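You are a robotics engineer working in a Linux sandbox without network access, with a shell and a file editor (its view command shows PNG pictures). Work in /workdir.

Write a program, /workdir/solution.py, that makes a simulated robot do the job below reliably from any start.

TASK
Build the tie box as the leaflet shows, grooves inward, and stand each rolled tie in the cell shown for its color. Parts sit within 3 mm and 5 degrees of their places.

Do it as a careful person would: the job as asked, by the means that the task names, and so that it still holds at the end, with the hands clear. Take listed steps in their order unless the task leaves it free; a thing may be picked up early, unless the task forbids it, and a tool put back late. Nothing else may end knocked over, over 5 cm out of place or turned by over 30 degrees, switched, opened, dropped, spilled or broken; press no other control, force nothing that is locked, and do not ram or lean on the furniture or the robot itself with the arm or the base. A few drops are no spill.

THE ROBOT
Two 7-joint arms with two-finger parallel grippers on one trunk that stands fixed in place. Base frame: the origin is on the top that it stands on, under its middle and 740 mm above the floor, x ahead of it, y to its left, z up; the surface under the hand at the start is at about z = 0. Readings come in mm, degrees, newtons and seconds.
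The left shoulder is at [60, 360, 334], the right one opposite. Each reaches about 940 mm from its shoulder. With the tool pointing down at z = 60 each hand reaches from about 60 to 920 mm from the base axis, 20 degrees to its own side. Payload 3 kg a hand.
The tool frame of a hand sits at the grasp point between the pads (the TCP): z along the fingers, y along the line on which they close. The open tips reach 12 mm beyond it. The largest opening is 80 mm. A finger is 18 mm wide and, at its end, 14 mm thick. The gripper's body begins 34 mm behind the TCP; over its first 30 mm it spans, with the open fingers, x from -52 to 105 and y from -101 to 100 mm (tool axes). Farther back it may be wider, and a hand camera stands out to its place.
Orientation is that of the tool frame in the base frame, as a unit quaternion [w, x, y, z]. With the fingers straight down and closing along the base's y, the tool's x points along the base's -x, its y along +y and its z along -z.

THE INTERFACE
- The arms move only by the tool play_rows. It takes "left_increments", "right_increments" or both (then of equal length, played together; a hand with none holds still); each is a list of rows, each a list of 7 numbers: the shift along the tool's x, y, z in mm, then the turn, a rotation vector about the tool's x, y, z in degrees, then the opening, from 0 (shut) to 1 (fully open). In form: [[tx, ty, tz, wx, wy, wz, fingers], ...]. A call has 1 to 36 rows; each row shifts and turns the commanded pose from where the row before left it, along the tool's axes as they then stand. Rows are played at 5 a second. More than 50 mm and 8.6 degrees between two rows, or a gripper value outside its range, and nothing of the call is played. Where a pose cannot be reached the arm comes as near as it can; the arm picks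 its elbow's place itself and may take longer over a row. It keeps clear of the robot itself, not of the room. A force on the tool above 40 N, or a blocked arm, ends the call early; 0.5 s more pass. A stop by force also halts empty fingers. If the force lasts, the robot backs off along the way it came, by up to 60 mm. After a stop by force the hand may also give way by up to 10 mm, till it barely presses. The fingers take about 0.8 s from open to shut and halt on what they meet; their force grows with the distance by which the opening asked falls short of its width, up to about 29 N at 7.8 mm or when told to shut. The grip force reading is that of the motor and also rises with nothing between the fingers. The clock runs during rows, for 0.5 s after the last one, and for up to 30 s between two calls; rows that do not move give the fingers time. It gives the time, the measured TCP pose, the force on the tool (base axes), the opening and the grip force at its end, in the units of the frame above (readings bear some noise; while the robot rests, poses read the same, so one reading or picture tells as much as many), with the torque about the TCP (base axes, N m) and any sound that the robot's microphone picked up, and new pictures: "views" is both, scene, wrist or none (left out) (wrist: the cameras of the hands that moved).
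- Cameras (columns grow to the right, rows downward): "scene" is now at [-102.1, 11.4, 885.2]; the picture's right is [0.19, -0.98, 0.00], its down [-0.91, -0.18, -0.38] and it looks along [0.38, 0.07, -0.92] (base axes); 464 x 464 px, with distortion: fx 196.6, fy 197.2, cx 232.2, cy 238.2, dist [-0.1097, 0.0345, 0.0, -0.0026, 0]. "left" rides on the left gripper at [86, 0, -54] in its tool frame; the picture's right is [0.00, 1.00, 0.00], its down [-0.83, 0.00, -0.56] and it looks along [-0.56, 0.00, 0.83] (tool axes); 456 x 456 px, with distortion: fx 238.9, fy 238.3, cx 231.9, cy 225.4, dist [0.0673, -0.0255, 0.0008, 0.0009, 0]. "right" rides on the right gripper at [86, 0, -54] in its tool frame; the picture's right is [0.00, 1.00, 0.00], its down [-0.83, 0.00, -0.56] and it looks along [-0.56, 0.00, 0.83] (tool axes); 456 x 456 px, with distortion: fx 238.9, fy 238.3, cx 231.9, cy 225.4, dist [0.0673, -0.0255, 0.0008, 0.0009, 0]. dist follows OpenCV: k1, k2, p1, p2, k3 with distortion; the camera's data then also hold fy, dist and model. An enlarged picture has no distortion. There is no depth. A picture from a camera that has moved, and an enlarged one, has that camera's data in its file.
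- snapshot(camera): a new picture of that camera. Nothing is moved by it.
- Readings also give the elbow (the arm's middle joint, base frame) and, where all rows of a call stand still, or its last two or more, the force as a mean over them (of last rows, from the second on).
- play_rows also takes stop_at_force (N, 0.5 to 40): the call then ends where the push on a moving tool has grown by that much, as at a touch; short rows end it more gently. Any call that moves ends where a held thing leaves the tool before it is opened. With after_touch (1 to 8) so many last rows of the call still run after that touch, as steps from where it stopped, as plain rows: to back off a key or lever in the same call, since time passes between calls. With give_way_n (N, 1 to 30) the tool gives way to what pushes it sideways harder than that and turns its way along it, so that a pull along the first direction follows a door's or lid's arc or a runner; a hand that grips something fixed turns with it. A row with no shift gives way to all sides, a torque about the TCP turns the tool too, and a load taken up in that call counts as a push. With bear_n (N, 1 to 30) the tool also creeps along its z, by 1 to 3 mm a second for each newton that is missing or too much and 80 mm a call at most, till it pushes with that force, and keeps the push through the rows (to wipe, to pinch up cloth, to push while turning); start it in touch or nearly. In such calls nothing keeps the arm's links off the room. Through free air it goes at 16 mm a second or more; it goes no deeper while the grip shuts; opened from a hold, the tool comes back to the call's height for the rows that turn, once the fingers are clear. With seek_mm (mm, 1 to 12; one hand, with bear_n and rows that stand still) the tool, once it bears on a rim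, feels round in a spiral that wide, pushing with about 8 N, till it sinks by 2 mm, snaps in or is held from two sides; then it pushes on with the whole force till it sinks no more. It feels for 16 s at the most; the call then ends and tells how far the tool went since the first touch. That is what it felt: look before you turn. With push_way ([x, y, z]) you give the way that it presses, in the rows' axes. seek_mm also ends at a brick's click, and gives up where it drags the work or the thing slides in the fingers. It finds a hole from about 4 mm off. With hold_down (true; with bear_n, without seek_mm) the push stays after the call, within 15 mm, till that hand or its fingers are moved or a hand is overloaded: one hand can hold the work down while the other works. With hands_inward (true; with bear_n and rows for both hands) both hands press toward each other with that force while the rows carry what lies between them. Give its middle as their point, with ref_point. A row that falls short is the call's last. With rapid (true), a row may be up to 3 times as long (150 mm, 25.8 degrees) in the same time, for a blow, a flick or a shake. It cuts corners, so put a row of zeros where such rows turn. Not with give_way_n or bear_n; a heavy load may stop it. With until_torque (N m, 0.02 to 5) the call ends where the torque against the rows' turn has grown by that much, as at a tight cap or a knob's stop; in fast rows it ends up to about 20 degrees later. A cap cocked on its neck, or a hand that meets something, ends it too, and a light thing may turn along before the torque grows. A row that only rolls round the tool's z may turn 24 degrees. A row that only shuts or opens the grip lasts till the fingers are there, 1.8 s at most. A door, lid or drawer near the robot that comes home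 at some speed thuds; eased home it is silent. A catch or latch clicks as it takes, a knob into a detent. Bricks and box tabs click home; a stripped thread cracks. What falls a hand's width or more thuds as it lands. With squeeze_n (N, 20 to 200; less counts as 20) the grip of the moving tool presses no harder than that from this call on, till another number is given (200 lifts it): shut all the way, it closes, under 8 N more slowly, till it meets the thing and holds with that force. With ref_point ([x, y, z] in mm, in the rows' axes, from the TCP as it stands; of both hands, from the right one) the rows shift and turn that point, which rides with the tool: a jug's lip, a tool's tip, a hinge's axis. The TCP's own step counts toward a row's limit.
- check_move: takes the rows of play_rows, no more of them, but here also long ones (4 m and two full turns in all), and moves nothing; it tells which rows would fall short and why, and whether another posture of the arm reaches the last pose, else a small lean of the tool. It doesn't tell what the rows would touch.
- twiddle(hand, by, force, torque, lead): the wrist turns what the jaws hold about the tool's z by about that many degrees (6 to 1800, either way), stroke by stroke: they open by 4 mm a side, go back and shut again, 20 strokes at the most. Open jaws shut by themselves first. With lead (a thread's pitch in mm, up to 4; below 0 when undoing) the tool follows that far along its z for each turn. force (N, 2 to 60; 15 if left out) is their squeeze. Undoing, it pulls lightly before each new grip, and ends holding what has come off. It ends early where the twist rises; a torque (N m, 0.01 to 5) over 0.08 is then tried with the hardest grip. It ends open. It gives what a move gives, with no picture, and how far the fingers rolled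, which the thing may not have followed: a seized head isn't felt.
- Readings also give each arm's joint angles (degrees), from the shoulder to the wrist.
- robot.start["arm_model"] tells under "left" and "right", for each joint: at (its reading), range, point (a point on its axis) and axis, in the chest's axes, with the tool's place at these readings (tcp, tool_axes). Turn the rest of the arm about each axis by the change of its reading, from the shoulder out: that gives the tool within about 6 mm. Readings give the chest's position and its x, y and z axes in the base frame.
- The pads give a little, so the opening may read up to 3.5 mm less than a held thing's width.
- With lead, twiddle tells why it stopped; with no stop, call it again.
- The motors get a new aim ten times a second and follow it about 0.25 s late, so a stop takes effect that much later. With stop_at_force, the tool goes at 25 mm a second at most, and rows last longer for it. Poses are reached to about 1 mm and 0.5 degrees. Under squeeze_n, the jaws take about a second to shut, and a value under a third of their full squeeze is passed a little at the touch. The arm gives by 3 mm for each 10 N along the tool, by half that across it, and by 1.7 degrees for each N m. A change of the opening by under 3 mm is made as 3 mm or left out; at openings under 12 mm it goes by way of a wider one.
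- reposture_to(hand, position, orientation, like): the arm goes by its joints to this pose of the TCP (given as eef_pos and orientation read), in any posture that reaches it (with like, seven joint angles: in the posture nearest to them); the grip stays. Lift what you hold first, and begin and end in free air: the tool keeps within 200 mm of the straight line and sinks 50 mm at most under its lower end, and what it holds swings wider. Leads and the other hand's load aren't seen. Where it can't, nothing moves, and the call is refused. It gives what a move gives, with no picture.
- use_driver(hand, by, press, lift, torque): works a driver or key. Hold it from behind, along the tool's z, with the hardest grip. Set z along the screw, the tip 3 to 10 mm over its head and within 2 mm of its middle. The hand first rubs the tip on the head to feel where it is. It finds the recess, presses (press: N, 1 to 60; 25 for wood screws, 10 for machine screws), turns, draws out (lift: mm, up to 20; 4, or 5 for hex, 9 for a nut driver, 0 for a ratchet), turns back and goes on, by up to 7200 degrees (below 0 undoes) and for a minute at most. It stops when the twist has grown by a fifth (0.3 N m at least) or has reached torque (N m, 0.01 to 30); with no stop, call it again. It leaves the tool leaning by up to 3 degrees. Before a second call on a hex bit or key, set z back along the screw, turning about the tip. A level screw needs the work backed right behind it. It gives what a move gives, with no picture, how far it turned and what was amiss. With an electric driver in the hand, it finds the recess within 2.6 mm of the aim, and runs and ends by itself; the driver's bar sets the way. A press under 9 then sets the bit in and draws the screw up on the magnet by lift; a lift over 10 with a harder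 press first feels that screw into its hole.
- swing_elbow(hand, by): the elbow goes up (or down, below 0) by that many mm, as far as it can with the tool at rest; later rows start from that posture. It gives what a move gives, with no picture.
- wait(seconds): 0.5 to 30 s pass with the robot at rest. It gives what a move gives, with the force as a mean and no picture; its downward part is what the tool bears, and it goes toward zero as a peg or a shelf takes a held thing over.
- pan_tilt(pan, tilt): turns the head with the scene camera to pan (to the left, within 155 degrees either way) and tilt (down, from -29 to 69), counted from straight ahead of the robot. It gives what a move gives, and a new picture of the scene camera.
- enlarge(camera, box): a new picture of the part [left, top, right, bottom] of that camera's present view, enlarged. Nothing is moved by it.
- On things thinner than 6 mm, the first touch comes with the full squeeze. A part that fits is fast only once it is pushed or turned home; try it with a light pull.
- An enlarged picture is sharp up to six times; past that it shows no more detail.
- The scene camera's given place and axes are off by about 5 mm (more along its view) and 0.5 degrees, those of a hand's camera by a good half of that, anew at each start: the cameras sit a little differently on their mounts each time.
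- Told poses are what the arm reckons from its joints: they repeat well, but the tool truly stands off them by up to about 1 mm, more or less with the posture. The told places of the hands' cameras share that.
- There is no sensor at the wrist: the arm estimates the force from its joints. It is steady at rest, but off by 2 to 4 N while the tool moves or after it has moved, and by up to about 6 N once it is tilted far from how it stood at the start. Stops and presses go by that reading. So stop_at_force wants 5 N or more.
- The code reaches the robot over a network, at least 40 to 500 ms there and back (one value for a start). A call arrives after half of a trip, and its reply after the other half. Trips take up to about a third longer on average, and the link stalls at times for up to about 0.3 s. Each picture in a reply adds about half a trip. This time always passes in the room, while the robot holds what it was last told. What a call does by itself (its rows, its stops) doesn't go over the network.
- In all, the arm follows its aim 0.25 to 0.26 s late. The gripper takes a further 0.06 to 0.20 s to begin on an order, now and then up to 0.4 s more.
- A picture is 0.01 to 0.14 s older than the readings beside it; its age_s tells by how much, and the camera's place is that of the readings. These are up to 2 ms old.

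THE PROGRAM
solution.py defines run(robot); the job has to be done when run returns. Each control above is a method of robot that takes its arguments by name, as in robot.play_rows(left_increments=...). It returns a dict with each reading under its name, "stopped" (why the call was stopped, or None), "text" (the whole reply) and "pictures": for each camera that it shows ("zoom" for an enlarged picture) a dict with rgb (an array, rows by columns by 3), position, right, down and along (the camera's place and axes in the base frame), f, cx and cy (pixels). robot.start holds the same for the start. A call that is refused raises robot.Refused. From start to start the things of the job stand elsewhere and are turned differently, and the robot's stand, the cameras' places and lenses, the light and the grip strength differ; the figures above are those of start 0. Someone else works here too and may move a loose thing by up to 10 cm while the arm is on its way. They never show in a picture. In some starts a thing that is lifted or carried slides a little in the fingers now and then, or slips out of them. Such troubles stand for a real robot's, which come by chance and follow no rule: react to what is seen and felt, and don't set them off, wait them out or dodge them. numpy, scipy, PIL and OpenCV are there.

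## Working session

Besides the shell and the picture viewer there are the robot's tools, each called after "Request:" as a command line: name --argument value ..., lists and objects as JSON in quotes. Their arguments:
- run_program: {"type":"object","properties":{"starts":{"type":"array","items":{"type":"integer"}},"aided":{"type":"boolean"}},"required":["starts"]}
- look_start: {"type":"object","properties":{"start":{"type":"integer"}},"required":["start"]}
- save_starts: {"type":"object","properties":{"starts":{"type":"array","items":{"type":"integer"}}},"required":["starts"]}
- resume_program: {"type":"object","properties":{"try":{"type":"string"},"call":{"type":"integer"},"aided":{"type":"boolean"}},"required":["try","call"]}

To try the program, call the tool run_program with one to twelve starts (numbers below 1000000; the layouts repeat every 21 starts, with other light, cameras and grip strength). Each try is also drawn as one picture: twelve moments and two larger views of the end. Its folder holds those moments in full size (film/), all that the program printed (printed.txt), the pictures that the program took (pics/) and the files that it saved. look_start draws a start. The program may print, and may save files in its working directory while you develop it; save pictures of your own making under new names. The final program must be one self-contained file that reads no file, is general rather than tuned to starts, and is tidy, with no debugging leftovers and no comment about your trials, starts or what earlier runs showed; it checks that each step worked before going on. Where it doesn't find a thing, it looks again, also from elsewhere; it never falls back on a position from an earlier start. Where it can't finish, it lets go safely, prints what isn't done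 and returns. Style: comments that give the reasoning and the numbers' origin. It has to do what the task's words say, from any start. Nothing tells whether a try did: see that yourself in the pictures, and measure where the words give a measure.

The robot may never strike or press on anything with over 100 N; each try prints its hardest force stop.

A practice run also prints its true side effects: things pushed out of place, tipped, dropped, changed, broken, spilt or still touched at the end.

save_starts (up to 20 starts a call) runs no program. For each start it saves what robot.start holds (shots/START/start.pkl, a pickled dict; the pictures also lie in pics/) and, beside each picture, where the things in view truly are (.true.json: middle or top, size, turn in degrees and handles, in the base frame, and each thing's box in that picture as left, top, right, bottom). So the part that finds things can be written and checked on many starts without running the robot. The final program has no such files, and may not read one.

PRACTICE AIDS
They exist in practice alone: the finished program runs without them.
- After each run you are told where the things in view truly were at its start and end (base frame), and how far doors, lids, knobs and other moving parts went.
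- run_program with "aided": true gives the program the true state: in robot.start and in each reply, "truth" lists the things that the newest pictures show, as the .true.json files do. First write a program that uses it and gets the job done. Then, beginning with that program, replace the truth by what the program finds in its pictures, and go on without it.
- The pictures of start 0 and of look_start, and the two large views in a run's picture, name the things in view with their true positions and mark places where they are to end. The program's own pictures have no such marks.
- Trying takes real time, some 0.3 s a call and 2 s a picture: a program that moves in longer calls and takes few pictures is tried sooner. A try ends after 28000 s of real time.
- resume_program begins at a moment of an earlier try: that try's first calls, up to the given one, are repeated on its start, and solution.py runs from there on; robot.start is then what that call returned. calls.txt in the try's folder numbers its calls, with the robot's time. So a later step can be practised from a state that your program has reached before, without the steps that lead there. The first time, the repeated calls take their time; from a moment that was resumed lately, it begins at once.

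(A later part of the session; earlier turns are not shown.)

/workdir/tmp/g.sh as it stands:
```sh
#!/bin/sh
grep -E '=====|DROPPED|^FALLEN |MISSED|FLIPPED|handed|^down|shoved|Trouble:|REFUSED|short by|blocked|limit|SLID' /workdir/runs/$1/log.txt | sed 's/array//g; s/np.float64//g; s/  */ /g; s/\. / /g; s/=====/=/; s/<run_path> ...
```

View /workdir/runs/046_start98/film.png

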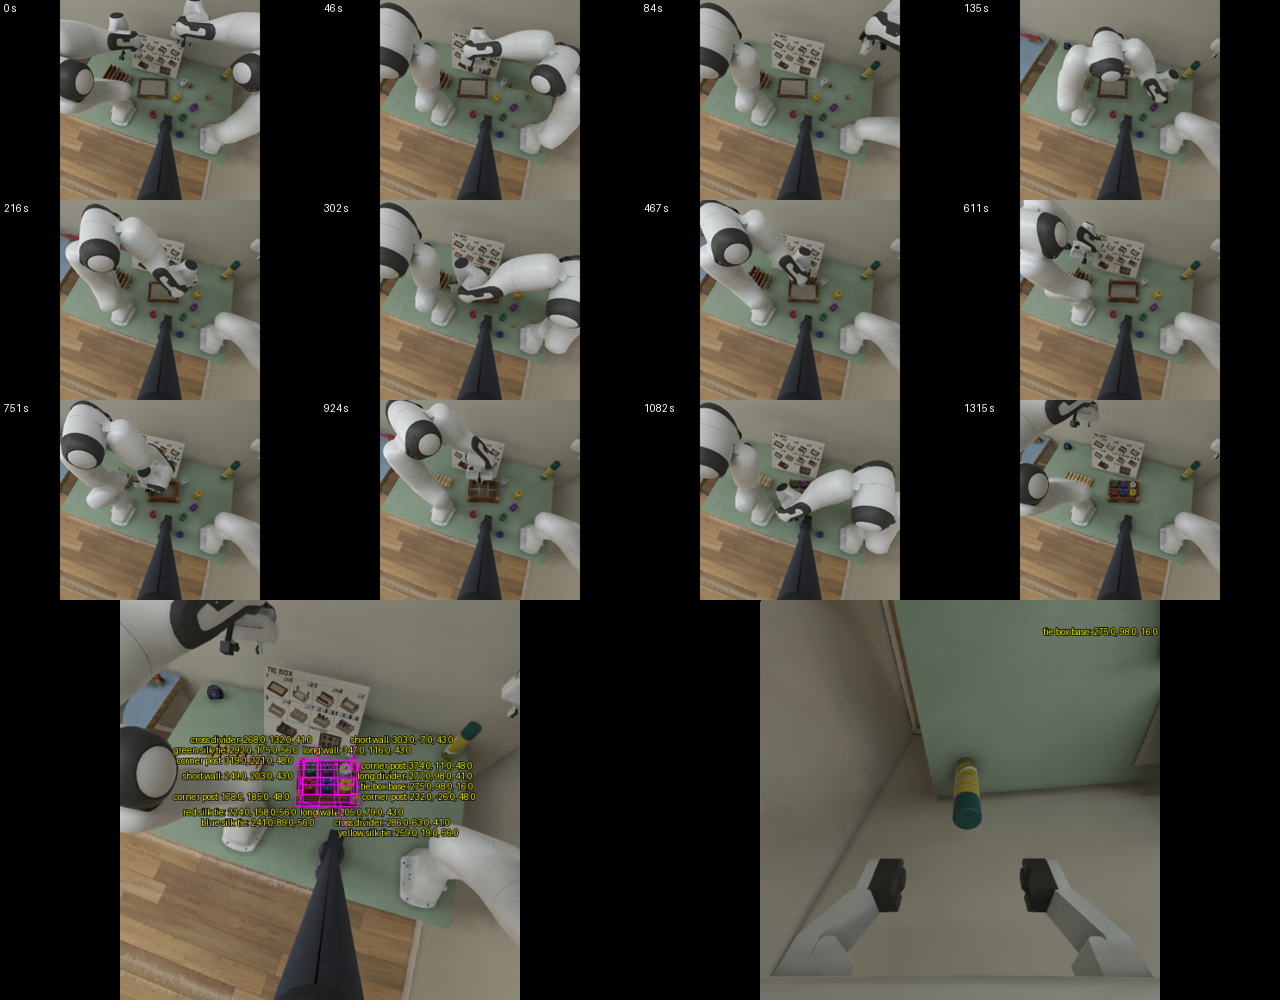

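```bash
cd /workdir && tmp/g.sh 046_start98 170; echo; tmp/g.sh 046_start97 170; echo; tmp/g.sh 046_start113 170
```

```text
= slide [108.5 -73 0 ] [-13.59 -99.07 -0 ]
= set aside yellow tie ('left', 0, ([ 0., 0., 66.]), ([ 0., 0., -1.]))
= set down yellow tie left [ 320 -180.] 29.999999999999996 tilt 0
down [-0.04 -0.77 -0.2 ] [-0.9 0 1.1]
= slide [108.5 -73 0 ] [-13.59 -99.07 -0 ]
= corner post left 1 lean 0 [ 0 0 51.] [108.5 73 ] [ 66 41 0 93 -0 46 -116.] [ 54 9 -6 144 2 27 -29.]
= corner post right 8 lean 0 [ 0 0 51.] [-108.5 -73 ] [ -31 14 63 152 -30 25 -194.] [ 77 20 1 126 -1 34 -26.]
Trouble: the right arm was stopped: stopped (right hand): the held thing left the tool; the commanded pose is now the measured one
DROPPED corner post [177.3 185.1 140.3]
FALLEN corner post 0.26 (([177.64, 185.41, 48 ]), ([0., 0., 1.]), (-75.0784700009929))
= adopt corner post [-0.01 0.05 0 0 0 0.45]
= corner post left 68 lean 30 [ 0 0 54.] [108.5 -73 ] [ 93 -4 -14 164 67 31 40.] [ 67 15 0 130 -5 65 -5.]
= corner post left 71 lean 30 [ 0 0 54.] [-108.5 73 ] [ 47 28 43 135 42 3 94.] [ 29 -5 -9 158 20 53 19.]
= long wall left 57 lean 0 [16 0 40.] [ 0 73.] [ 53 25 -90 160 54 32 91.] [ 32 -6 7 163 2 23 -38.]
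= long wall left 53 lean 20 [-16 0 40.] [ 0 -73.] [-39 -6 -6 163 -24 39 -26.] [ 60 -8 4 161 -5 47 -8.]
= short wall left 81 lean 10 [-5.5 0 40 ] [108.5 0 ] [ -74 -2 26 162 -147 -16 -83.] [ 49 4 9 150 -25 25 -86.]
Trouble: the left arm was stopped: stopped in row 4 (left hand): the held thing left the tool; the commanded pose is now the measured one
DROPPED short wall [268.1 482.2 98.4]
FALLEN short wall 0.11 (([272.21, 481.31, 32.67]), ([ 0., -0., 1.]), (-2.855013591729641))
= short wall left 81 lean 10 [-5.5 0 40 ] [108.5 0 ] [ -73 -1 24 162 -147 -16 -83.] [ 50 4 7 150 -24 25 -86.]
#402 reposture_to REFUSED it found no way there; nothing moved [-17.03 -20.48 34.98 163.71 -77.77 -2.92 -73 ]
= short wall left 132 lean 10 [19.5 0 40 ] [-108.5 0 ] [ -3 -14 -34 171 -28 32 -14.] [ 85 -3 -23 160 151 -23 103.]
= long divider left 52 lean 20 [-20.5 0 36 ] [0 0.] [-40 -8 -0 168 -23 37 -23.] [ 58 -5 -6 158 -12 46 -14.]
= cross divider left 92 lean 0 [-27 0 36.] [35.5 0 ] [-71 12 69 156 150 -23 22.] [ 54 -3 -5 159 -1 23 -116.]
#519 reposture_to REFUSED it found no way there; nothing moved [-39.2 -7.78 93.38 106.42 144.05 -7.74 -27.24]
#523 reposture_to REFUSED it found no way there; nothing moved [ -6.8 -6.42 59.55 124.68 93.27 2.81 -53.73]
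= cross divider left 83 lean 30 [29 0 36.] [-35.5 0 ] [-14 -4 -0 163 -11 51 -8.] [ 27 -2 7 156 29 51 25.]
= green tie left 36 lean 30 [ 0 0 69.] [-71 35.5] [ 78 13 -1 137 42 47 43.] [ 29 -12 2 156 17 64 19.]
= purple tie left 16 lean 10 [ 0 0 67.04] [ 0 35.5] [ 73 18 1 134 -9 19 -158.] [ 39 -13 5 157 8 45 22.]
= white tie left 15 lean 0 [ 0 0 66.] [71 35.5] [ 53 16 -3 133 1 31 34.] [ 45 -6 6 152 1 34 19.]
= red tie right 24 lean 20 [ 0 0 68.05] [-71 -35.5] [ 89 16 -3 130 18 51 28.] [ 79 12 -10 129 34 41 73.]
= blue tie left 71 lean 30 [ 0 0 69.] [ 0 -35.5] [ 43 47 64 115 -39 82 25.] [ 47 -6 4 149 11 66 13.]
#696 reposture_to REFUSED it found no way there; nothing moved [ 40.18 43.75 68.51 114.44 -35.6 85.13 23.75]
#697 reposture_to REFUSED it found no way there; nothing moved [ 40.18 43.75 68.51 114.44 -35.6 85.13 23.75]
Trouble: the left arm cannot go there: it found no way there; nothing moved
= blue tie left 76 lean 30 [ 0 0 69.] [ 0 -35.5] [ 46 43 60 115 -35 79 22.] [ 47 -6 5 149 12 66 13.]
#706 reposture_to REFUSED it found no way there; nothing moved [ 30.1 14.84 65.32 122.67 -27.92 106.69 33.12]
#707 reposture_to REFUSED it found no way there; nothing moved [ 30.1 14.84 65.32 122.67 -27.92 106.69 33.12]
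Trouble: the left arm cannot go there: it found no way there; nothing moved
= blue tie left 76 lean 30 [ 0 0 69.] [ 0 -35.5] [ 46 43 60 115 -35 79 22.] [ 47 -6 5 149 12 66 13.]
#716 reposture_to REFUSED it found no way there; nothing moved [ 31.03 26.84 71.43 116.94 -29.24 82.54 31.08]
#718 reposture_to REFUSED it found no way there; nothing moved [ 31.03 26.84 71.43 116.94 -29.24 82.54 31.08]
Trouble: the left arm cannot go there: it found no way there; nothing moved
= blue tie left 76 lean 30 [ 0 0 69.] [ 0 -35.5] [ 46 43 60 115 -35 79 22.] [ 47 -6 5 149 12 66 13.]
Trouble: the left arm cannot go there: no way is free
= blue tie left 86 lean 20 [ 0 0 68.05] [ 0 -35.5] [ 18 56 76 132 -48 54 97.] [ 53 -12 -0 156 9 56 16.]
= yellow tie left 15 lean 0 [ 0 0 66.] [ 71 -35.5] [ 65 26 -1 116 1 38 -101.] [ 55 -10 5 157 2 33 -62.]
= adjust purple tie right [ 2 1 -0 -0 -0 0.]

= slide [108.5 73 0 ] [ 15.9 -25.44 0 ]
= set aside white tie ('left', 0, ([ 0., 0., 66.]), ([ 0., 0., -1.]))
= set down white tie left [520 380.] 90.0 tilt 0
down [ 0.8 -0.33 -0.1 ] [0.6 0.5 0.8]
= slide [108.5 73 0 ] [ 15.9 -25.44 0 ]
= corner post left 5 lean 0 [ 0 0 51.] [108.5 -73 ] [ 65 44 -1 88 1 48 -107.] [ 31 -1 36 157 1 23 64.]
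= corner post right 21 lean 20 [ 0 0 53.05] [-108.5 -73 ] [ -8 -4 7 161 21 40 22.] [ 67 27 3 113 24 49 55.]
= corner post left 35 lean -10 [ 0 0 52.04] [108.5 73 ] [ 32 48 47 102 -37 43 -44.] [ 46 9 5 145 -24 21 70.]
= corner post left 43 lean 20 [ 0 0 53.05] [-108.5 73 ] [ 32 28 50 143 -55 8 -173.] [-17 -1 42 153 11 47 13.]
= long wall left 83 lean 10 [30 0 40.] [ 0 73.] [ -19 6 -16 152 -149 -20 -86.] [ 29 -1 11 155 -14 33 -41.]
#252 reposture_to REFUSED it found no way there; nothing moved [-25.13 -16.82 35.34 163.74 -79.12 1.38 -41.15]
Trouble: the long wall has turned in the fingers
= set down long wall left [ 360 -200.] 59.99999999999999 tilt 0
down [ 0.46 -0.97 1.12] [-0.8 -0.3 0.7]
= long wall left 1 lean 0 [16 0 40.] [ 0 73.] [ 59 32 1 110 -1 39 -59.] [ 44 -2 -5 158 -0 24 -53.]
= long wall left 44 lean 30 [-16 0 40.] [ 0 -73.] [ 5 -4 -28 161 -31 49 -20.] [ 48 -5 17 158 -15 55 -17.]
= short wall left 92 lean 0 [19.5 0 40 ] [108.5 0 ] [ -79 12 79 156 150 -24 -176.] [ 48 5 8 148 -2 27 55.]
#497 reposture_to REFUSED it found no way there; nothing moved [ -55.7 -13.49 65.67 154.28 102.35 10.9 -104.5 ]
= short wall right 89 lean 10 [19.5 0 40 ] [-108.5 0 ] [ 45 60 39 71 -27 59 106.] [ 74 25 -3 117 -14 36 -95.]
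= long divider left 72 lean 30 [-6.5 0 36 ] [0 0.] [ -2 -8 -9 168 -24 48 -14.] [ 45 2 10 150 -22 55 -20.]
= cross divider right 74 lean 0 [-27 0 36.] [-35.5 0 ] [ 37 61 51 81 -50 62 -59.] [ 69 17 -1 130 1 33 70.]
= cross divider right 96 lean 30 [29 0 36.] [35.5 0 ] [68 41 -0 95 40 51 64.] [ 51 19 0 125 29 58 34.]
= green tie right 31 lean 30 [ 0 0 69.] [-71 35.5] [ 87 18 -2 127 23 61 25.] [57 35 4 90 7 85 16.]
= purple tie left 87 lean -18 [ 0 0 67.85] [ 0 35.5] [ 65 21 18 134 -25 9 16.] [ 30 -5 13 148 6 55 -173.]
#737 t1048 rows l 3 [ 86.8 -223.7 92.1] F [0.2 0 0 ] T [ 0.03 -0.02 0.1 ] w 65.3 left hand out of reach, approached as far as the arm can: row 2 (row 2: the arm would mee
Trouble: the left arm cannot go there: it falls short
= purple tie right 95 lean 50 [ 0 0 70.6] [ 0 35.5] [ 79 -10 -3 170 1 70 1.] [ 34 13 14 132 65 53 46.]
= white tie left 14 lean 0 [ 0 0 66.] [71 35.5] [ -4 8 2 145 -1 27 88.] [ 48 -5 5 151 1 34 4.]
= red tie right 14 lean 0 [ 0 0 66.] [-71 -35.5] [ 20 8 -1 146 0 26 49.] [ 68 15 1 124 -1 41 -62.]
= blue tie right 17 lean 10 [ 0 0 67.04] [ 0 -35.5] [ 48 -3 -1 158 5 35 13.] [ 75 4 -7 143 -13 27 -128.]
= yellow tie left 15 lean 0 [ 0 0 66.] [ 71 -35.5] [ 74 16 4 133 -2 31 -176.] [ 62 -12 -2 159 -1 33 103.]
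= adjust yellow tie left [ 0.5 -3 0 -0 -0 0 ]
= adjust yellow tie left [-0.5 -3 -0 -0 0 -0 ]
= adjust yellow tie left [-0.5 -2 0 0 -0 -0 ]

= slide [-108.5 73 0 ] [ 37.59 -18.73 0.01]
= corner post right 1 lean 0 [ 0 0 51.] [108.5 73 ] [ 10 3 9 157 -1 20 49.] [ 79 7 -6 147 2 26 -14.]
= corner post right 1 lean 0 [ 0 0 51.] [108.5 -73 ] [ 63 7 -6 151 2 22 -104.] [ 79 25 -3 118 2 37 -191.]
= corner post right 43 lean 10 [ 0 0 52.04] [-108.5 -73 ] [ 76 3 4 155 19 28 46.] [ 60 33 -1 104 -13 39 -107.]
= corner post left 46 lean 30 [ 0 0 54.] [-108.5 73 ] [67 54 3 74 36 47 88.] [ 42 7 -2 147 74 25 58.]
= long wall left 39 lean 0 [-16 0 40.] [ 0 73.] [-12 -3 -11 163 -1 20 -41.] [ 55 -5 -2 162 -0 24 49.]
= long wall left 47 lean 0 [-30 0 40.] [ 0 -73.] [ 18 -0 -47 160 -1 20 -47.] [ 30 -13 -1 171 -1 22 -155.]
= short wall left 47 lean 10 [19.5 0 40 ] [-108.5 0 ] [ -8 -4 4 162 -7 32 -17.] [ -5 0 36 156 25 21 94.]
= short wall left 75 lean 30 [-22.5 0 40 ] [108.5 0 ] [ -7 2 -1 153 -17 53 -14.] [ 73 -14 -10 168 -21 55 -14.]
= long divider left 29 lean 0 [-20.5 0 36 ] [0 0.] [-105 10 83 160 -29 21 -194.] [ 44 -8 -4 166 -1 22 -143.]
= cross divider right 46 lean 0 [-15 0 36.] [35.5 0 ] [66 51 -0 74 0 55 85.] [ 65 20 3 126 -2 34 -17.]
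= cross divider left 46 lean 20 [-27 0 36.] [-35.5 0 ] [ -5 -6 5 165 -9 40 -11.] [ 53 -3 -13 157 -26 41 -32.]
= green tie left 74 lean -18 [ 0 0 67.85] [-71 35.5] [ 66 23 22 129 -45 16 52.] [ 37 -8 1 156 34 31 -101.]
#507 t708 rows l 3 [ 50.2 -224.5 94.3] F [-1.4 -1.5 0.1] T [ 0.02 -0.25 0.03] w 66.2 left hand out of reach, approached as far as the arm can: row 2 (row 2: the arm would
Trouble: the left arm cannot go there: it falls short
= green tie left 95 lean -18 [ 0 0 67.85] [-71 35.5] [ 46 26 38 133 -40 13 13.] [ 36 -8 1 156 35 31 -101.]
#526 t734 rows l 3 [ 50.9 -218.9 89.8] F [-1.7 -1.4 0.4] T [ 0.1 -0.36 0.05] w 66.2 left hand out of reach, approached as far as the arm can: row 2 (row 2: the arm would 
Trouble: the left arm cannot go there: it falls short
= green tie right 97 lean 50 [ 0 0 70.6] [-71 35.5] [ 88 -10 -3 171 7 69 4.] [ 63 27 7 109 -46 80 -38.]
= purple tie left 30 lean 30 [ 0 0 69.] [ 0 35.5] [ 74 13 6 134 18 59 22.] [ 33 -12 3 158 41 49 46.]
= white tie right 16 lean 0 [ 0 0 66.] [71 35.5] [ 39 2 -7 155 1 23 91.] [ 79 6 -9 138 1 37 -152.]
= red tie right 19 lean 0 [ 0 0 66.] [-71 -35.5] [119 -1 -51 158 -1 23 -65.] [ 56 22 3 113 -1 45 -161.]
= blue tie left 23 lean 20 [ 0 0 68.05] [ 0 -35.5] [ 66 27 -1 111 3 62 4.] [ 36 -14 4 158 -3 57 -8.]
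= yellow tie right 15 lean 0 [ 0 0 66.] [ 71 -35.5] [ 14 6 -8 149 2 25 49.] [ 72 15 0 124 -0 41 -59.]
```

```bash
cd /workdir && cat src/h_build.py
```

```text
# ---------------------------------------------------------------------------------------------- building

def rim_of(shape):
    """How far above its place a part's foot meets what it goes into: peg, posts or walls."""
    return 14 if shape is POST else 60 if shape.thickness == 9 else 50


def ends_of(shape):
    return lattice((-shape.half[0], shape.half[0]), [0], [0])


def between_pads(shape, T):
    """The nearest pose to T, in the tool frame, in which a part lies flat and midway between the pads."""
    across = T[:3, :3] @ T[1, :3].round()
    R = Rotation.from_rotvec(np.cross(across, (0, 1, 0))).as_matrix() @ T[:3, :3]
    return frame((T @ shape.middle)[:3, 3] * (1, 0, 1), R) @ inv(shape.middle)


# Offsets to try where a part catches: it has 0.5 mm of play to each side.
SIDEWAYS = 0, 0, .5, -.5, .9, -.9, 1.4, -1.4
AROUND = np.vstack([(0, 0), circle(.7, 4), circle(1.2, 8)[1::2], circle(1.4, 4)])
WORTH_ADJUSTING = .65    # of the task's tolerance; the rest is about what the measuring may be off by


class Builder(Lookout):
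    """Takes parts and puts them into the box."""

    def seated(self):
        return [thing for thing in self.things if thing.seat is not None]

    def put_base(self, pose):
        self.base.pose = pose
        for thing in self.seated():
            thing.pose = pose @ thing.seat

    def find_box(self, picture, reach=0, least=.5):
        """Measures the base with all that is built on it as one piece; tells whether `least` of its edges agree.

        The box has many edges side by side, so a move of up to `reach` mm is believed only if it fits clearly better.
        """
        parts = [self.base] + [thing for thing in self.seated() if not thing.shape.round]
        shape, solids, guesses = together(parts, self.base.pose), self.hiders(*parts), [self.base.pose]
        if reach:
            guesses.append(search(picture, shape, level(self.base.pose), (reach, reach, 0, 0, 0, reach / 3), solids)[1])
        # Height and tilt are left as free as the arm's told pose is unsure.
        fits = [fit([picture], shape, guess, (3, 3, .4, .08, .08, .3), solids, level(guess)) for guess in guesses]
        pose, share, _ = fits[-1] if fits[-1][2] > 1.1 * fits[0][2] else fits[0]
        log('  box %.2f %d' % (share, _), difference(self.base.pose, pose), 'z %.2f tilt %.2f' % (pose[2, 3], tilt_of(pose)))  #D
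        if share > least:
            self.put_base(pose)
        return share > least

    def find_load(self, hand, picture, reach=0):
        """Measures how the held part lies between the pads; tells whether that worked.

        It turns there under a light touch but hardly slides, and seen from above the two look much alike.
        So a slide, of up to `reach` mm, is believed only where it explains the picture clearly better.

        Of a board on edge only the outline shows well.  The light on its rounded edges makes its slope seem up to
        3 degrees off, but always by the same; so that error is noted while the board has not yet touched anything.
        """
        shape, solids = hand.held.shape, self.hiders(hand.held)
        on_edge = shape.long and hand.span == shape.thickness
        model = shape.outline(apply(inv(hand.gripped), CAMERA)) if on_edge else shape
        if on_edge and hand.slope_error is None:
            pose = fit([picture], model, hand.pose @ hand.gripped, (.4, .3, 0, .1, 0, .1), solids)[0]
            hand.gripped = hand.in_hand = between_pads(shape, inv(hand.pose) @ pose)
        model = together([Thing(hand.held.name, model, hand.gripped)], np.eye(4))    # so that it turns about the pads
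        start = hand.pose @ frame(R=rot(1, hand.slope_error or 0)) @ hand.in_hand @ inv(hand.gripped)
        (pose, share, length), slid = fit([picture], model, start, (.15, .3, .15, .1, 3, .1), solids, hand.pose), False
        if reach and not (on_edge and share > .5):
            for guess in [start] + [search(picture, model, start, (r, 0, r, 0, r, 0), solids)[1] for r in (reach / 2, reach)]:
                prior = hand.pose @ motion(difference(hand.pose, guess) * (1, 0, 1, 0, 1, 0))
                other = fit([picture], model, guess, (3, .3, 3, .1, 3, .1), solids, prior)
                if other[2] > (1 if slid else 1.1) * length:
                    (pose, share, length), slid = other, True
        log('  load %.2f %d' % (share, length), difference(hand.pose, pose), hand.slope_error and '%.1f' % hand.slope_error, 'SLID' * slid)  #D
        if share > .5:
            if slid or hand.slope_error is None:
                hand.slope_error = np.clip(difference(hand.pose, pose)[4], -3, 3) if on_edge and not slid else 0
            hand.in_hand = frame(R=rot(1, -hand.slope_error)) @ inv(hand.pose) @ pose @ hand.gripped
            if slid:
                hand.gripped = between_pads(shape, hand.in_hand)
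        return share > .5

    def find_seat(self, thing, picture):
        """Measures how a part sits in the box.  Returns how well it shows: over 0.6 if well, under 0.4 if it is gone."""
        solids = self.hiders(thing)
        if thing.shape.round:
            pose, score = find_roll(picture, thing.pose, 10, solids)
            score *= 1.5
        else:
            # Height and lean hardly show from above, so they are held at those of a part that is home.
            pose, score, length = fit([picture], thing.shape, thing.pose, (1, 1, .05, .1, .05, 2), solids,
                                      self.base.pose @ level(thing.seat, FLOOR))
            score = min(score, length / 160)
        if score > .6:
            thing.pose, thing.seat = pose, inv(self.base.pose) @ pose
        log('  seat', thing.name, '%.2f' % score, score > .6, difference(thing.place, thing.seat))  #D
        return score

    def inspect(self):
        """Measures each part of the box from above, and from other sides those that are not seen well."""
        scores, found = dict.fromkeys(self.seated(), 0), False
        for rank in range(4):
            hand = self.go_and_see(apply(self.base.pose, ring(PEGS, (FLOOR, 72))), 270, [self.base] + self.seated(), rank)
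            picture = self.shoot(hand, apply(self.base.pose, ring(rectangle(140, 105), (0, 72))))
            # If the box has been moved, the felt's edges may pass for the base's; so at first only a very good fit counts.
            if self.find_box(picture, 6, .55 if rank else .72) or self.find_box(picture, 15, .72):
                scores, found = {thing: max(score, self.find_seat(thing, picture)) for thing, score in scores.items()}, True
                self.put_base(level(self.base.pose))
                if min(scores.values(), default=1) > .6:
                    return
            else:
                self.put_base(self.search_moved(self.overview(), [self.base] + self.seated(), self.base.pose))
        if not found:
            raise Trouble('cannot find the box')
        for thing, score in scores.items():
            if score < .45:
                self.forget(thing)

    def fitted(self, shape, place):
        """Where a part enters best, given how the parts that it goes into really stand."""
        if shape is POST:    # outward within its play, which leaves the walls more room
            return place @ frame((-.25, -.25, 0))
        if shape.round:
            return place
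        ends = apply(place, ends_of(shape) + (0, 0, 50))
        for end in ends:
            holder = min(self.seated(), key=lambda thing: thing.shape.hull[0].moved(thing.place).distance(end))
            end[:] = apply(holder.seat @ inv(holder.place), end)
        return upright(*ends.mean(0)[:2], FLOOR, np.degrees(np.arctan2(*(ends[1] - ends[0])[1::-1])))

    def home(self, shape, place):
        """Where a part is pushed home.  A board draws its holders to the middle of their play, but a cross divider
        has to meet the slot of the long one."""
        if shape is BOARDS['cross divider']:
            long, = self.named('long divider')
            return frame((long.seat @ inv(long.place) @ place - place)[:3, 3] * (1, 1, 0)) @ place
        return place if shape.long else self.fitted(shape, place)

    def take(self, thing, move):
        """Picks a part up as planned; False if things turn out to stand so that the plan no longer holds."""
        hand, shape, width = move.hand, thing.shape, span(thing.shape, move.grip)
        hand.grip(opening(shape, move.grip))
        self.travel(hand, move.pick[0])
        picture = self.shoot(hand)
        self.take_stock(hand, [picture])
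        if thing in self.racked() and not self.find_rack(picture, 4, 1):
            self.search_rack()
            return False
        if thing not in self.things or not self.confirm(hand, thing):
            return False
        source = most_like(shape, thing.pose, move.source)
        grasp, off = source @ move.grip, difference(move.source, source)
        above = frame((move.pick[1] - move.source @ move.grip)[:3, 3]) @ grasp
        way = np.array([grasp + share * (above - grasp) for share in (0, .2, .4, .7, 1)])
        if norm(off[:3]) > 15 or norm(off[3:]) > 8 or self.space(hand, hand.width, [thing]).hand_gap(way).min() < -1:
            return False
        if by_edges(shape, move.grip):    # they are thin, so the fingertips go down to what it lies on
            grasp = grasp @ frame((0, 0, 2.5))
        if not self.close_on(hand, above, grasp, width):
            self.forget(thing)
            return False
        self.things.remove(thing)
        hand.hold(thing, between_pads(shape, inv(hand.pose) @ source), width)
        hand.move(above)
        return True

    @staticmethod
    def close_on(hand, above, grasp, width):
        """Comes down from `above` and grips something of that width; False, and back up, if that is not what it meets."""
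        before = hand.opening
        hand.move(above)
        hand.trim(.5)
        if hand.move(grasp, stop_at_force=8) or norm((hand.pose - grasp)[:3, 3]) < 5:
            hand.grip(0)
            log('gripped', hand.width, difference(grasp, hand.pose), hand.force)  #D
            if abs(hand.width - width + 1) < 3:
                return True
            hand.grip(before)
        log('MISSED', difference(grasp, hand.pose))  #D
        hand.move(above)
        return False

    def let_go(self, hand, pose, lift):
        """Leaves the held part at that pose and withdraws by the shift `lift`."""
        thing, hand.held = hand.held, None
        thing.pose = pose
        self.things.append(thing)
        hand.grip(hand.span + LET_GO)
        hand.move(frame(lift) @ hand.aim)

    def watch_load(self, hand, reach=0):
        """Measures the held part anew, and returns the picture of the whole view."""
        if hand.has_lost_its_part():
            raise Trouble(f'the {hand.held.name} has slipped out')
        picture = self.shoot(hand)
        # A tie has no sharp outline, and with 7 mm of room to each side its pose at the grip is good enough.
        if not (hand.held.shape.round or self.find_load(hand, picture, reach) or self.find_load(hand, picture, 12)):
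            raise Trouble(f'lost sight of the {hand.held.name}')
        if norm(difference(hand.taken, hand.in_hand)[3:]) > 14:    # the hand would have to lean too far to make up for it
            raise Trouble(f'the {hand.held.name} has turned in the fingers')
        return picture

    def watch(self, hand, reach=0):
        """Measures the held part and the box in one picture, so that errors of the arm and camera cancel."""
        picture = self.watch_load(hand, reach)
        if not (self.find_box(picture, reach) or self.find_box(picture, 10)):
            raise Trouble('lost sight of the box')

    def offset(self, hand, seat, point):
        """How far a point of the held part is from where it would be at `seat`, in the part's axes."""
        return apply(inv(self.base.pose @ seat) @ hand.pose @ hand.in_hand, point) - point

    def carry(self, hand, *seats, **options):
        """Moves the held part through these poses in the base's frame."""
        return hand.move(*[self.base.pose @ seat @ inv(hand.in_hand) for seat in seats], **options)

    def hover(self, hand, path, point, tolerances):
        """Brings a point of the held part just above the rim; path(h) is the part's pose with that point h above it.

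        The joints stick and slip, which scatters each approach by about 0.3 mm.  So it is repeated till one is good,
        always from above, since the joints then do not jump as they go on downward.
        """
        for _ in range(12):
            self.carry(hand, *map(path, (9, 6, 4, 2.5)))
            if (np.abs(self.offset(hand, path(2.5), point)) < tolerances).all():
                self.watch(hand)
                if (np.abs(self.offset(hand, path(2.5), point)) < tolerances).all():
                    return
            log('  hover', self.offset(hand, path(2.5), point))  #D
            if hand.force[2] > 12:    # twice the reading's error
                raise Trouble(f'the {hand.held.name} rests on something')
            hand.trim(.5)

    def enter(self, hand, path, point, tolerances, nudges):
        """Pecks till a point of the held part has gone past the rim; path(h) is its pose with that point h above it."""
        for nudge in nudges:
            def nudged(height):
                return path(height) @ frame((*nudge, 0))

            self.hover(hand, nudged, point, tolerances)
            before = self.offset(hand, path(0), point)  #D
            for aim, enough in (5.5, 4.2), (8, 5.4):    # the second push settles a doubtful case
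                self.carry(hand, nudged(-aim), stop_at_force=8)
                self.watch(hand)
                depth = -self.offset(hand, path(0), point)[2]
                log('PECK', hand.held.name, np.array(point), nudge, before, self.offset(hand, path(0), point), 'IN' if depth > enough else 'BLOCKED' if depth < 2.5 else 'DOUBT', hand.force)  #D
                if depth > enough:
                    return
                if depth < 2.5:
                    break
            self.carry(hand, nudged(6))
            self.watch(hand, 4)
        raise Trouble(f'the {hand.held.name} does not go in')

    def enter_board(self, hand, rim):
        """Sets a board into its grooves one end at a time, since each has only 0.5 mm of play to either side.

        The far end, which the camera cannot see, goes in first and short of its groove's bottom.  It is then pushed
        against that bottom, whose post or wall yields a little, and that leaves the near end room to swing down.
        """
        half = hand.held.shape.half
        way = -np.sign(hand.in_hand[0, 0])
        far = way * np.array([half[0], 0, 0])

        def sloping(along, far_height, near_height):
            slope = way * np.degrees(np.arcsin((near_height - far_height) / 2 / half[0]))
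            return rim @ frame(far + (way * along, 0, far_height), rot(1, slope)) @ frame(-far)

        nudges = [(0, side) for side in SIDEWAYS]
        self.enter(hand, lambda height: sloping(-half[1] / 2.8, height, height + 11), far, (.7, .25, 1), nudges)
        self.enter(hand, lambda height: sloping(.7, -5.5, height), -far, (.55, .25, 1), nudges)

    def lower(self, hand, seat):
        """Pushes the held part home.  Where it catches, as a cross divider does at its slot, the hand feels for the way."""
        def height():    # straight below the pads, where it does not change if the part turns between them
            return self.offset(hand, seat, inv(hand.in_hand)[:3, 3] * (1, 0, 0))[2]

        shape = hand.held.shape
        for near_enough in 2, 2.5, 3.2, 4.2:    # the height is measured to about 1.5 mm, and worse once the part has been pushed about
            slowly = [z for z in (5, 3.5, 2, 1, 0, -1, -2) if z < height()]    # for a soft landing
            self.carry(hand, *[raised(seat, z) for z in (height(), *slowly)], stop_at_force=8)
            log('LOWER', '%.1f' % height(), hand.force, bool(hand.stopped))  #D
            if height() < (10 if shape.round else near_enough):    # a tie may have slid down in the fingers unseen
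                return
            self.watch_load(hand)
            log('  ends', self.offset(hand, seat, ends_of(hand.held.shape)).ravel())  #D
            ends = self.offset(hand, seat, ends_of(shape))[:, 2]
            if ends.max() > rim_of(shape) - 3 or np.ptp(ends) > 14:    # one end has stayed on the rim
                break
            hand.bear_down(hand.aim, seek_mm=2)
            log('SEEK', '%.1f' % height(), hand.force, hand.stopped)  #D
            self.watch_load(hand)
            log('  ends', self.offset(hand, seat, ends_of(hand.held.shape)).ravel())  #D
            if height() < near_enough:
                return
            # It goes on from where it has found its way, and is lifted a little so that it comes level again.
            seat = seat @ frame(self.offset(hand, seat, np.zeros(3)) * (1, 1, 0) / 2)
            self.carry(hand, raised(seat, height() + 3), stop_at_force=12)
        raise Trouble(f'the {hand.held.name} does not go home')

    def insert(self, hand, move, place):
        """Carries the held part to its place in the box and leaves it there; tells whether it then shows there."""
        thing, shape = hand.held, hand.held.shape
        self.travel(hand, move.place[0])
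        self.watch(hand, 6)
        place = most_like(shape, place, inv(self.base.pose) @ move.target)
        rim, seat = raised(self.fitted(shape, place), rim_of(shape)), self.home(shape, place)
        if shape.long:
            self.enter_board(hand, rim)
        elif shape is POST:    # the peg's tip is tapered
            self.enter(hand, lambda height: raised(rim, height), np.zeros(3), (.6, .6, 1), 1.7 * AROUND)
        else:
            self.hover(hand, lambda height: raised(rim, height + 2), np.zeros(3), (.8, .8, 2))
        self.lower(hand, seat)
        thing.place, thing.seat = place, seat
        self.let_go(hand, self.base.pose @ seat, (move.place[1] - move.target @ move.grip)[:3, 3])
        return self.review(hand, thing)

    def review(self, hand, thing):
        """Measures a part of the box from just above it; tells whether it shows well."""
        picture = self.shoot(hand)
        seen = self.find_box(picture, 2) and self.find_seat(thing, picture) > .6
        self.put_base(level(self.base.pose))
        return seen

    @staticmethod
    def fault(thing):
        """How badly a part sits, as a share of the 3 mm and 5 degrees that the task allows."""
        off = difference(thing.place, thing.seat)
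        return max(norm(off[:3]) / 3, norm(off[3:]) / 5)

    def adjust(self, thing):
        """Takes hold of a part that sits badly in the box and sets it right."""
        shape, goal = thing.shape, self.base.pose @ thing.place
        # The jaws close square to the part's place, which turns a twisted post back; there they stay over the walls.
        square = frame(thing.pose[:3, 3] + (0, 0, 13 * (shape is POST)), goal[:3, :3])
        grasps = [(cost, same @ grip) for cost, grip in grips(shape) for same in same_poses(shape, square)]
        width = shape.thickness + LET_GO + 2 * (shape is POST)
        hand, grasp, (posture, above) = self.approach(grasps, width, [thing], 72)
        log('===== adjust', thing.name, hand and hand.name, difference(thing.place, thing.seat))  #D
        if hand is None:
            return
        hand.grip(width)
        self.travel(hand, posture)
        before = thing.pose
        self.review(hand, thing)
        grasp, above = (frame((thing.pose - before)[:3, 3]) @ pose for pose in (grasp, above))
        if self.fault(thing) < WORTH_ADJUSTING or not self.close_on(hand, above, grasp, shape.thickness):
            return
        shift = (self.base.pose @ thing.place - thing.pose)[:3, 3]
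        if shape.round:
            hand.move(raised(grasp, 3), frame(shift + (0, 0, 3)) @ grasp)
        hand.move(frame(shift - (0, 0, 1.5)) @ grasp, step=1.5, stop_at_force=10)
        hand.grip(width)
        hand.move(frame(shift) @ above)
        thing.seat = thing.place
        self.put_base(self.base.pose)
        self.review(hand, thing)

    def tidy(self):
        """Checks every part of the box and sets right those that have used up most of their tolerance."""
        for last in False, False, False, True:
            self.inspect()
            faulty = [thing for thing in self.seated() if self.fault(thing) > (1 if last else WORTH_ADJUSTING)]
            if not faulty:
                return
            if last:
                raise Trouble('not seated: ' + ', '.join(thing.name for thing in faulty))
            for thing in faulty:
                self.adjust(thing)
```

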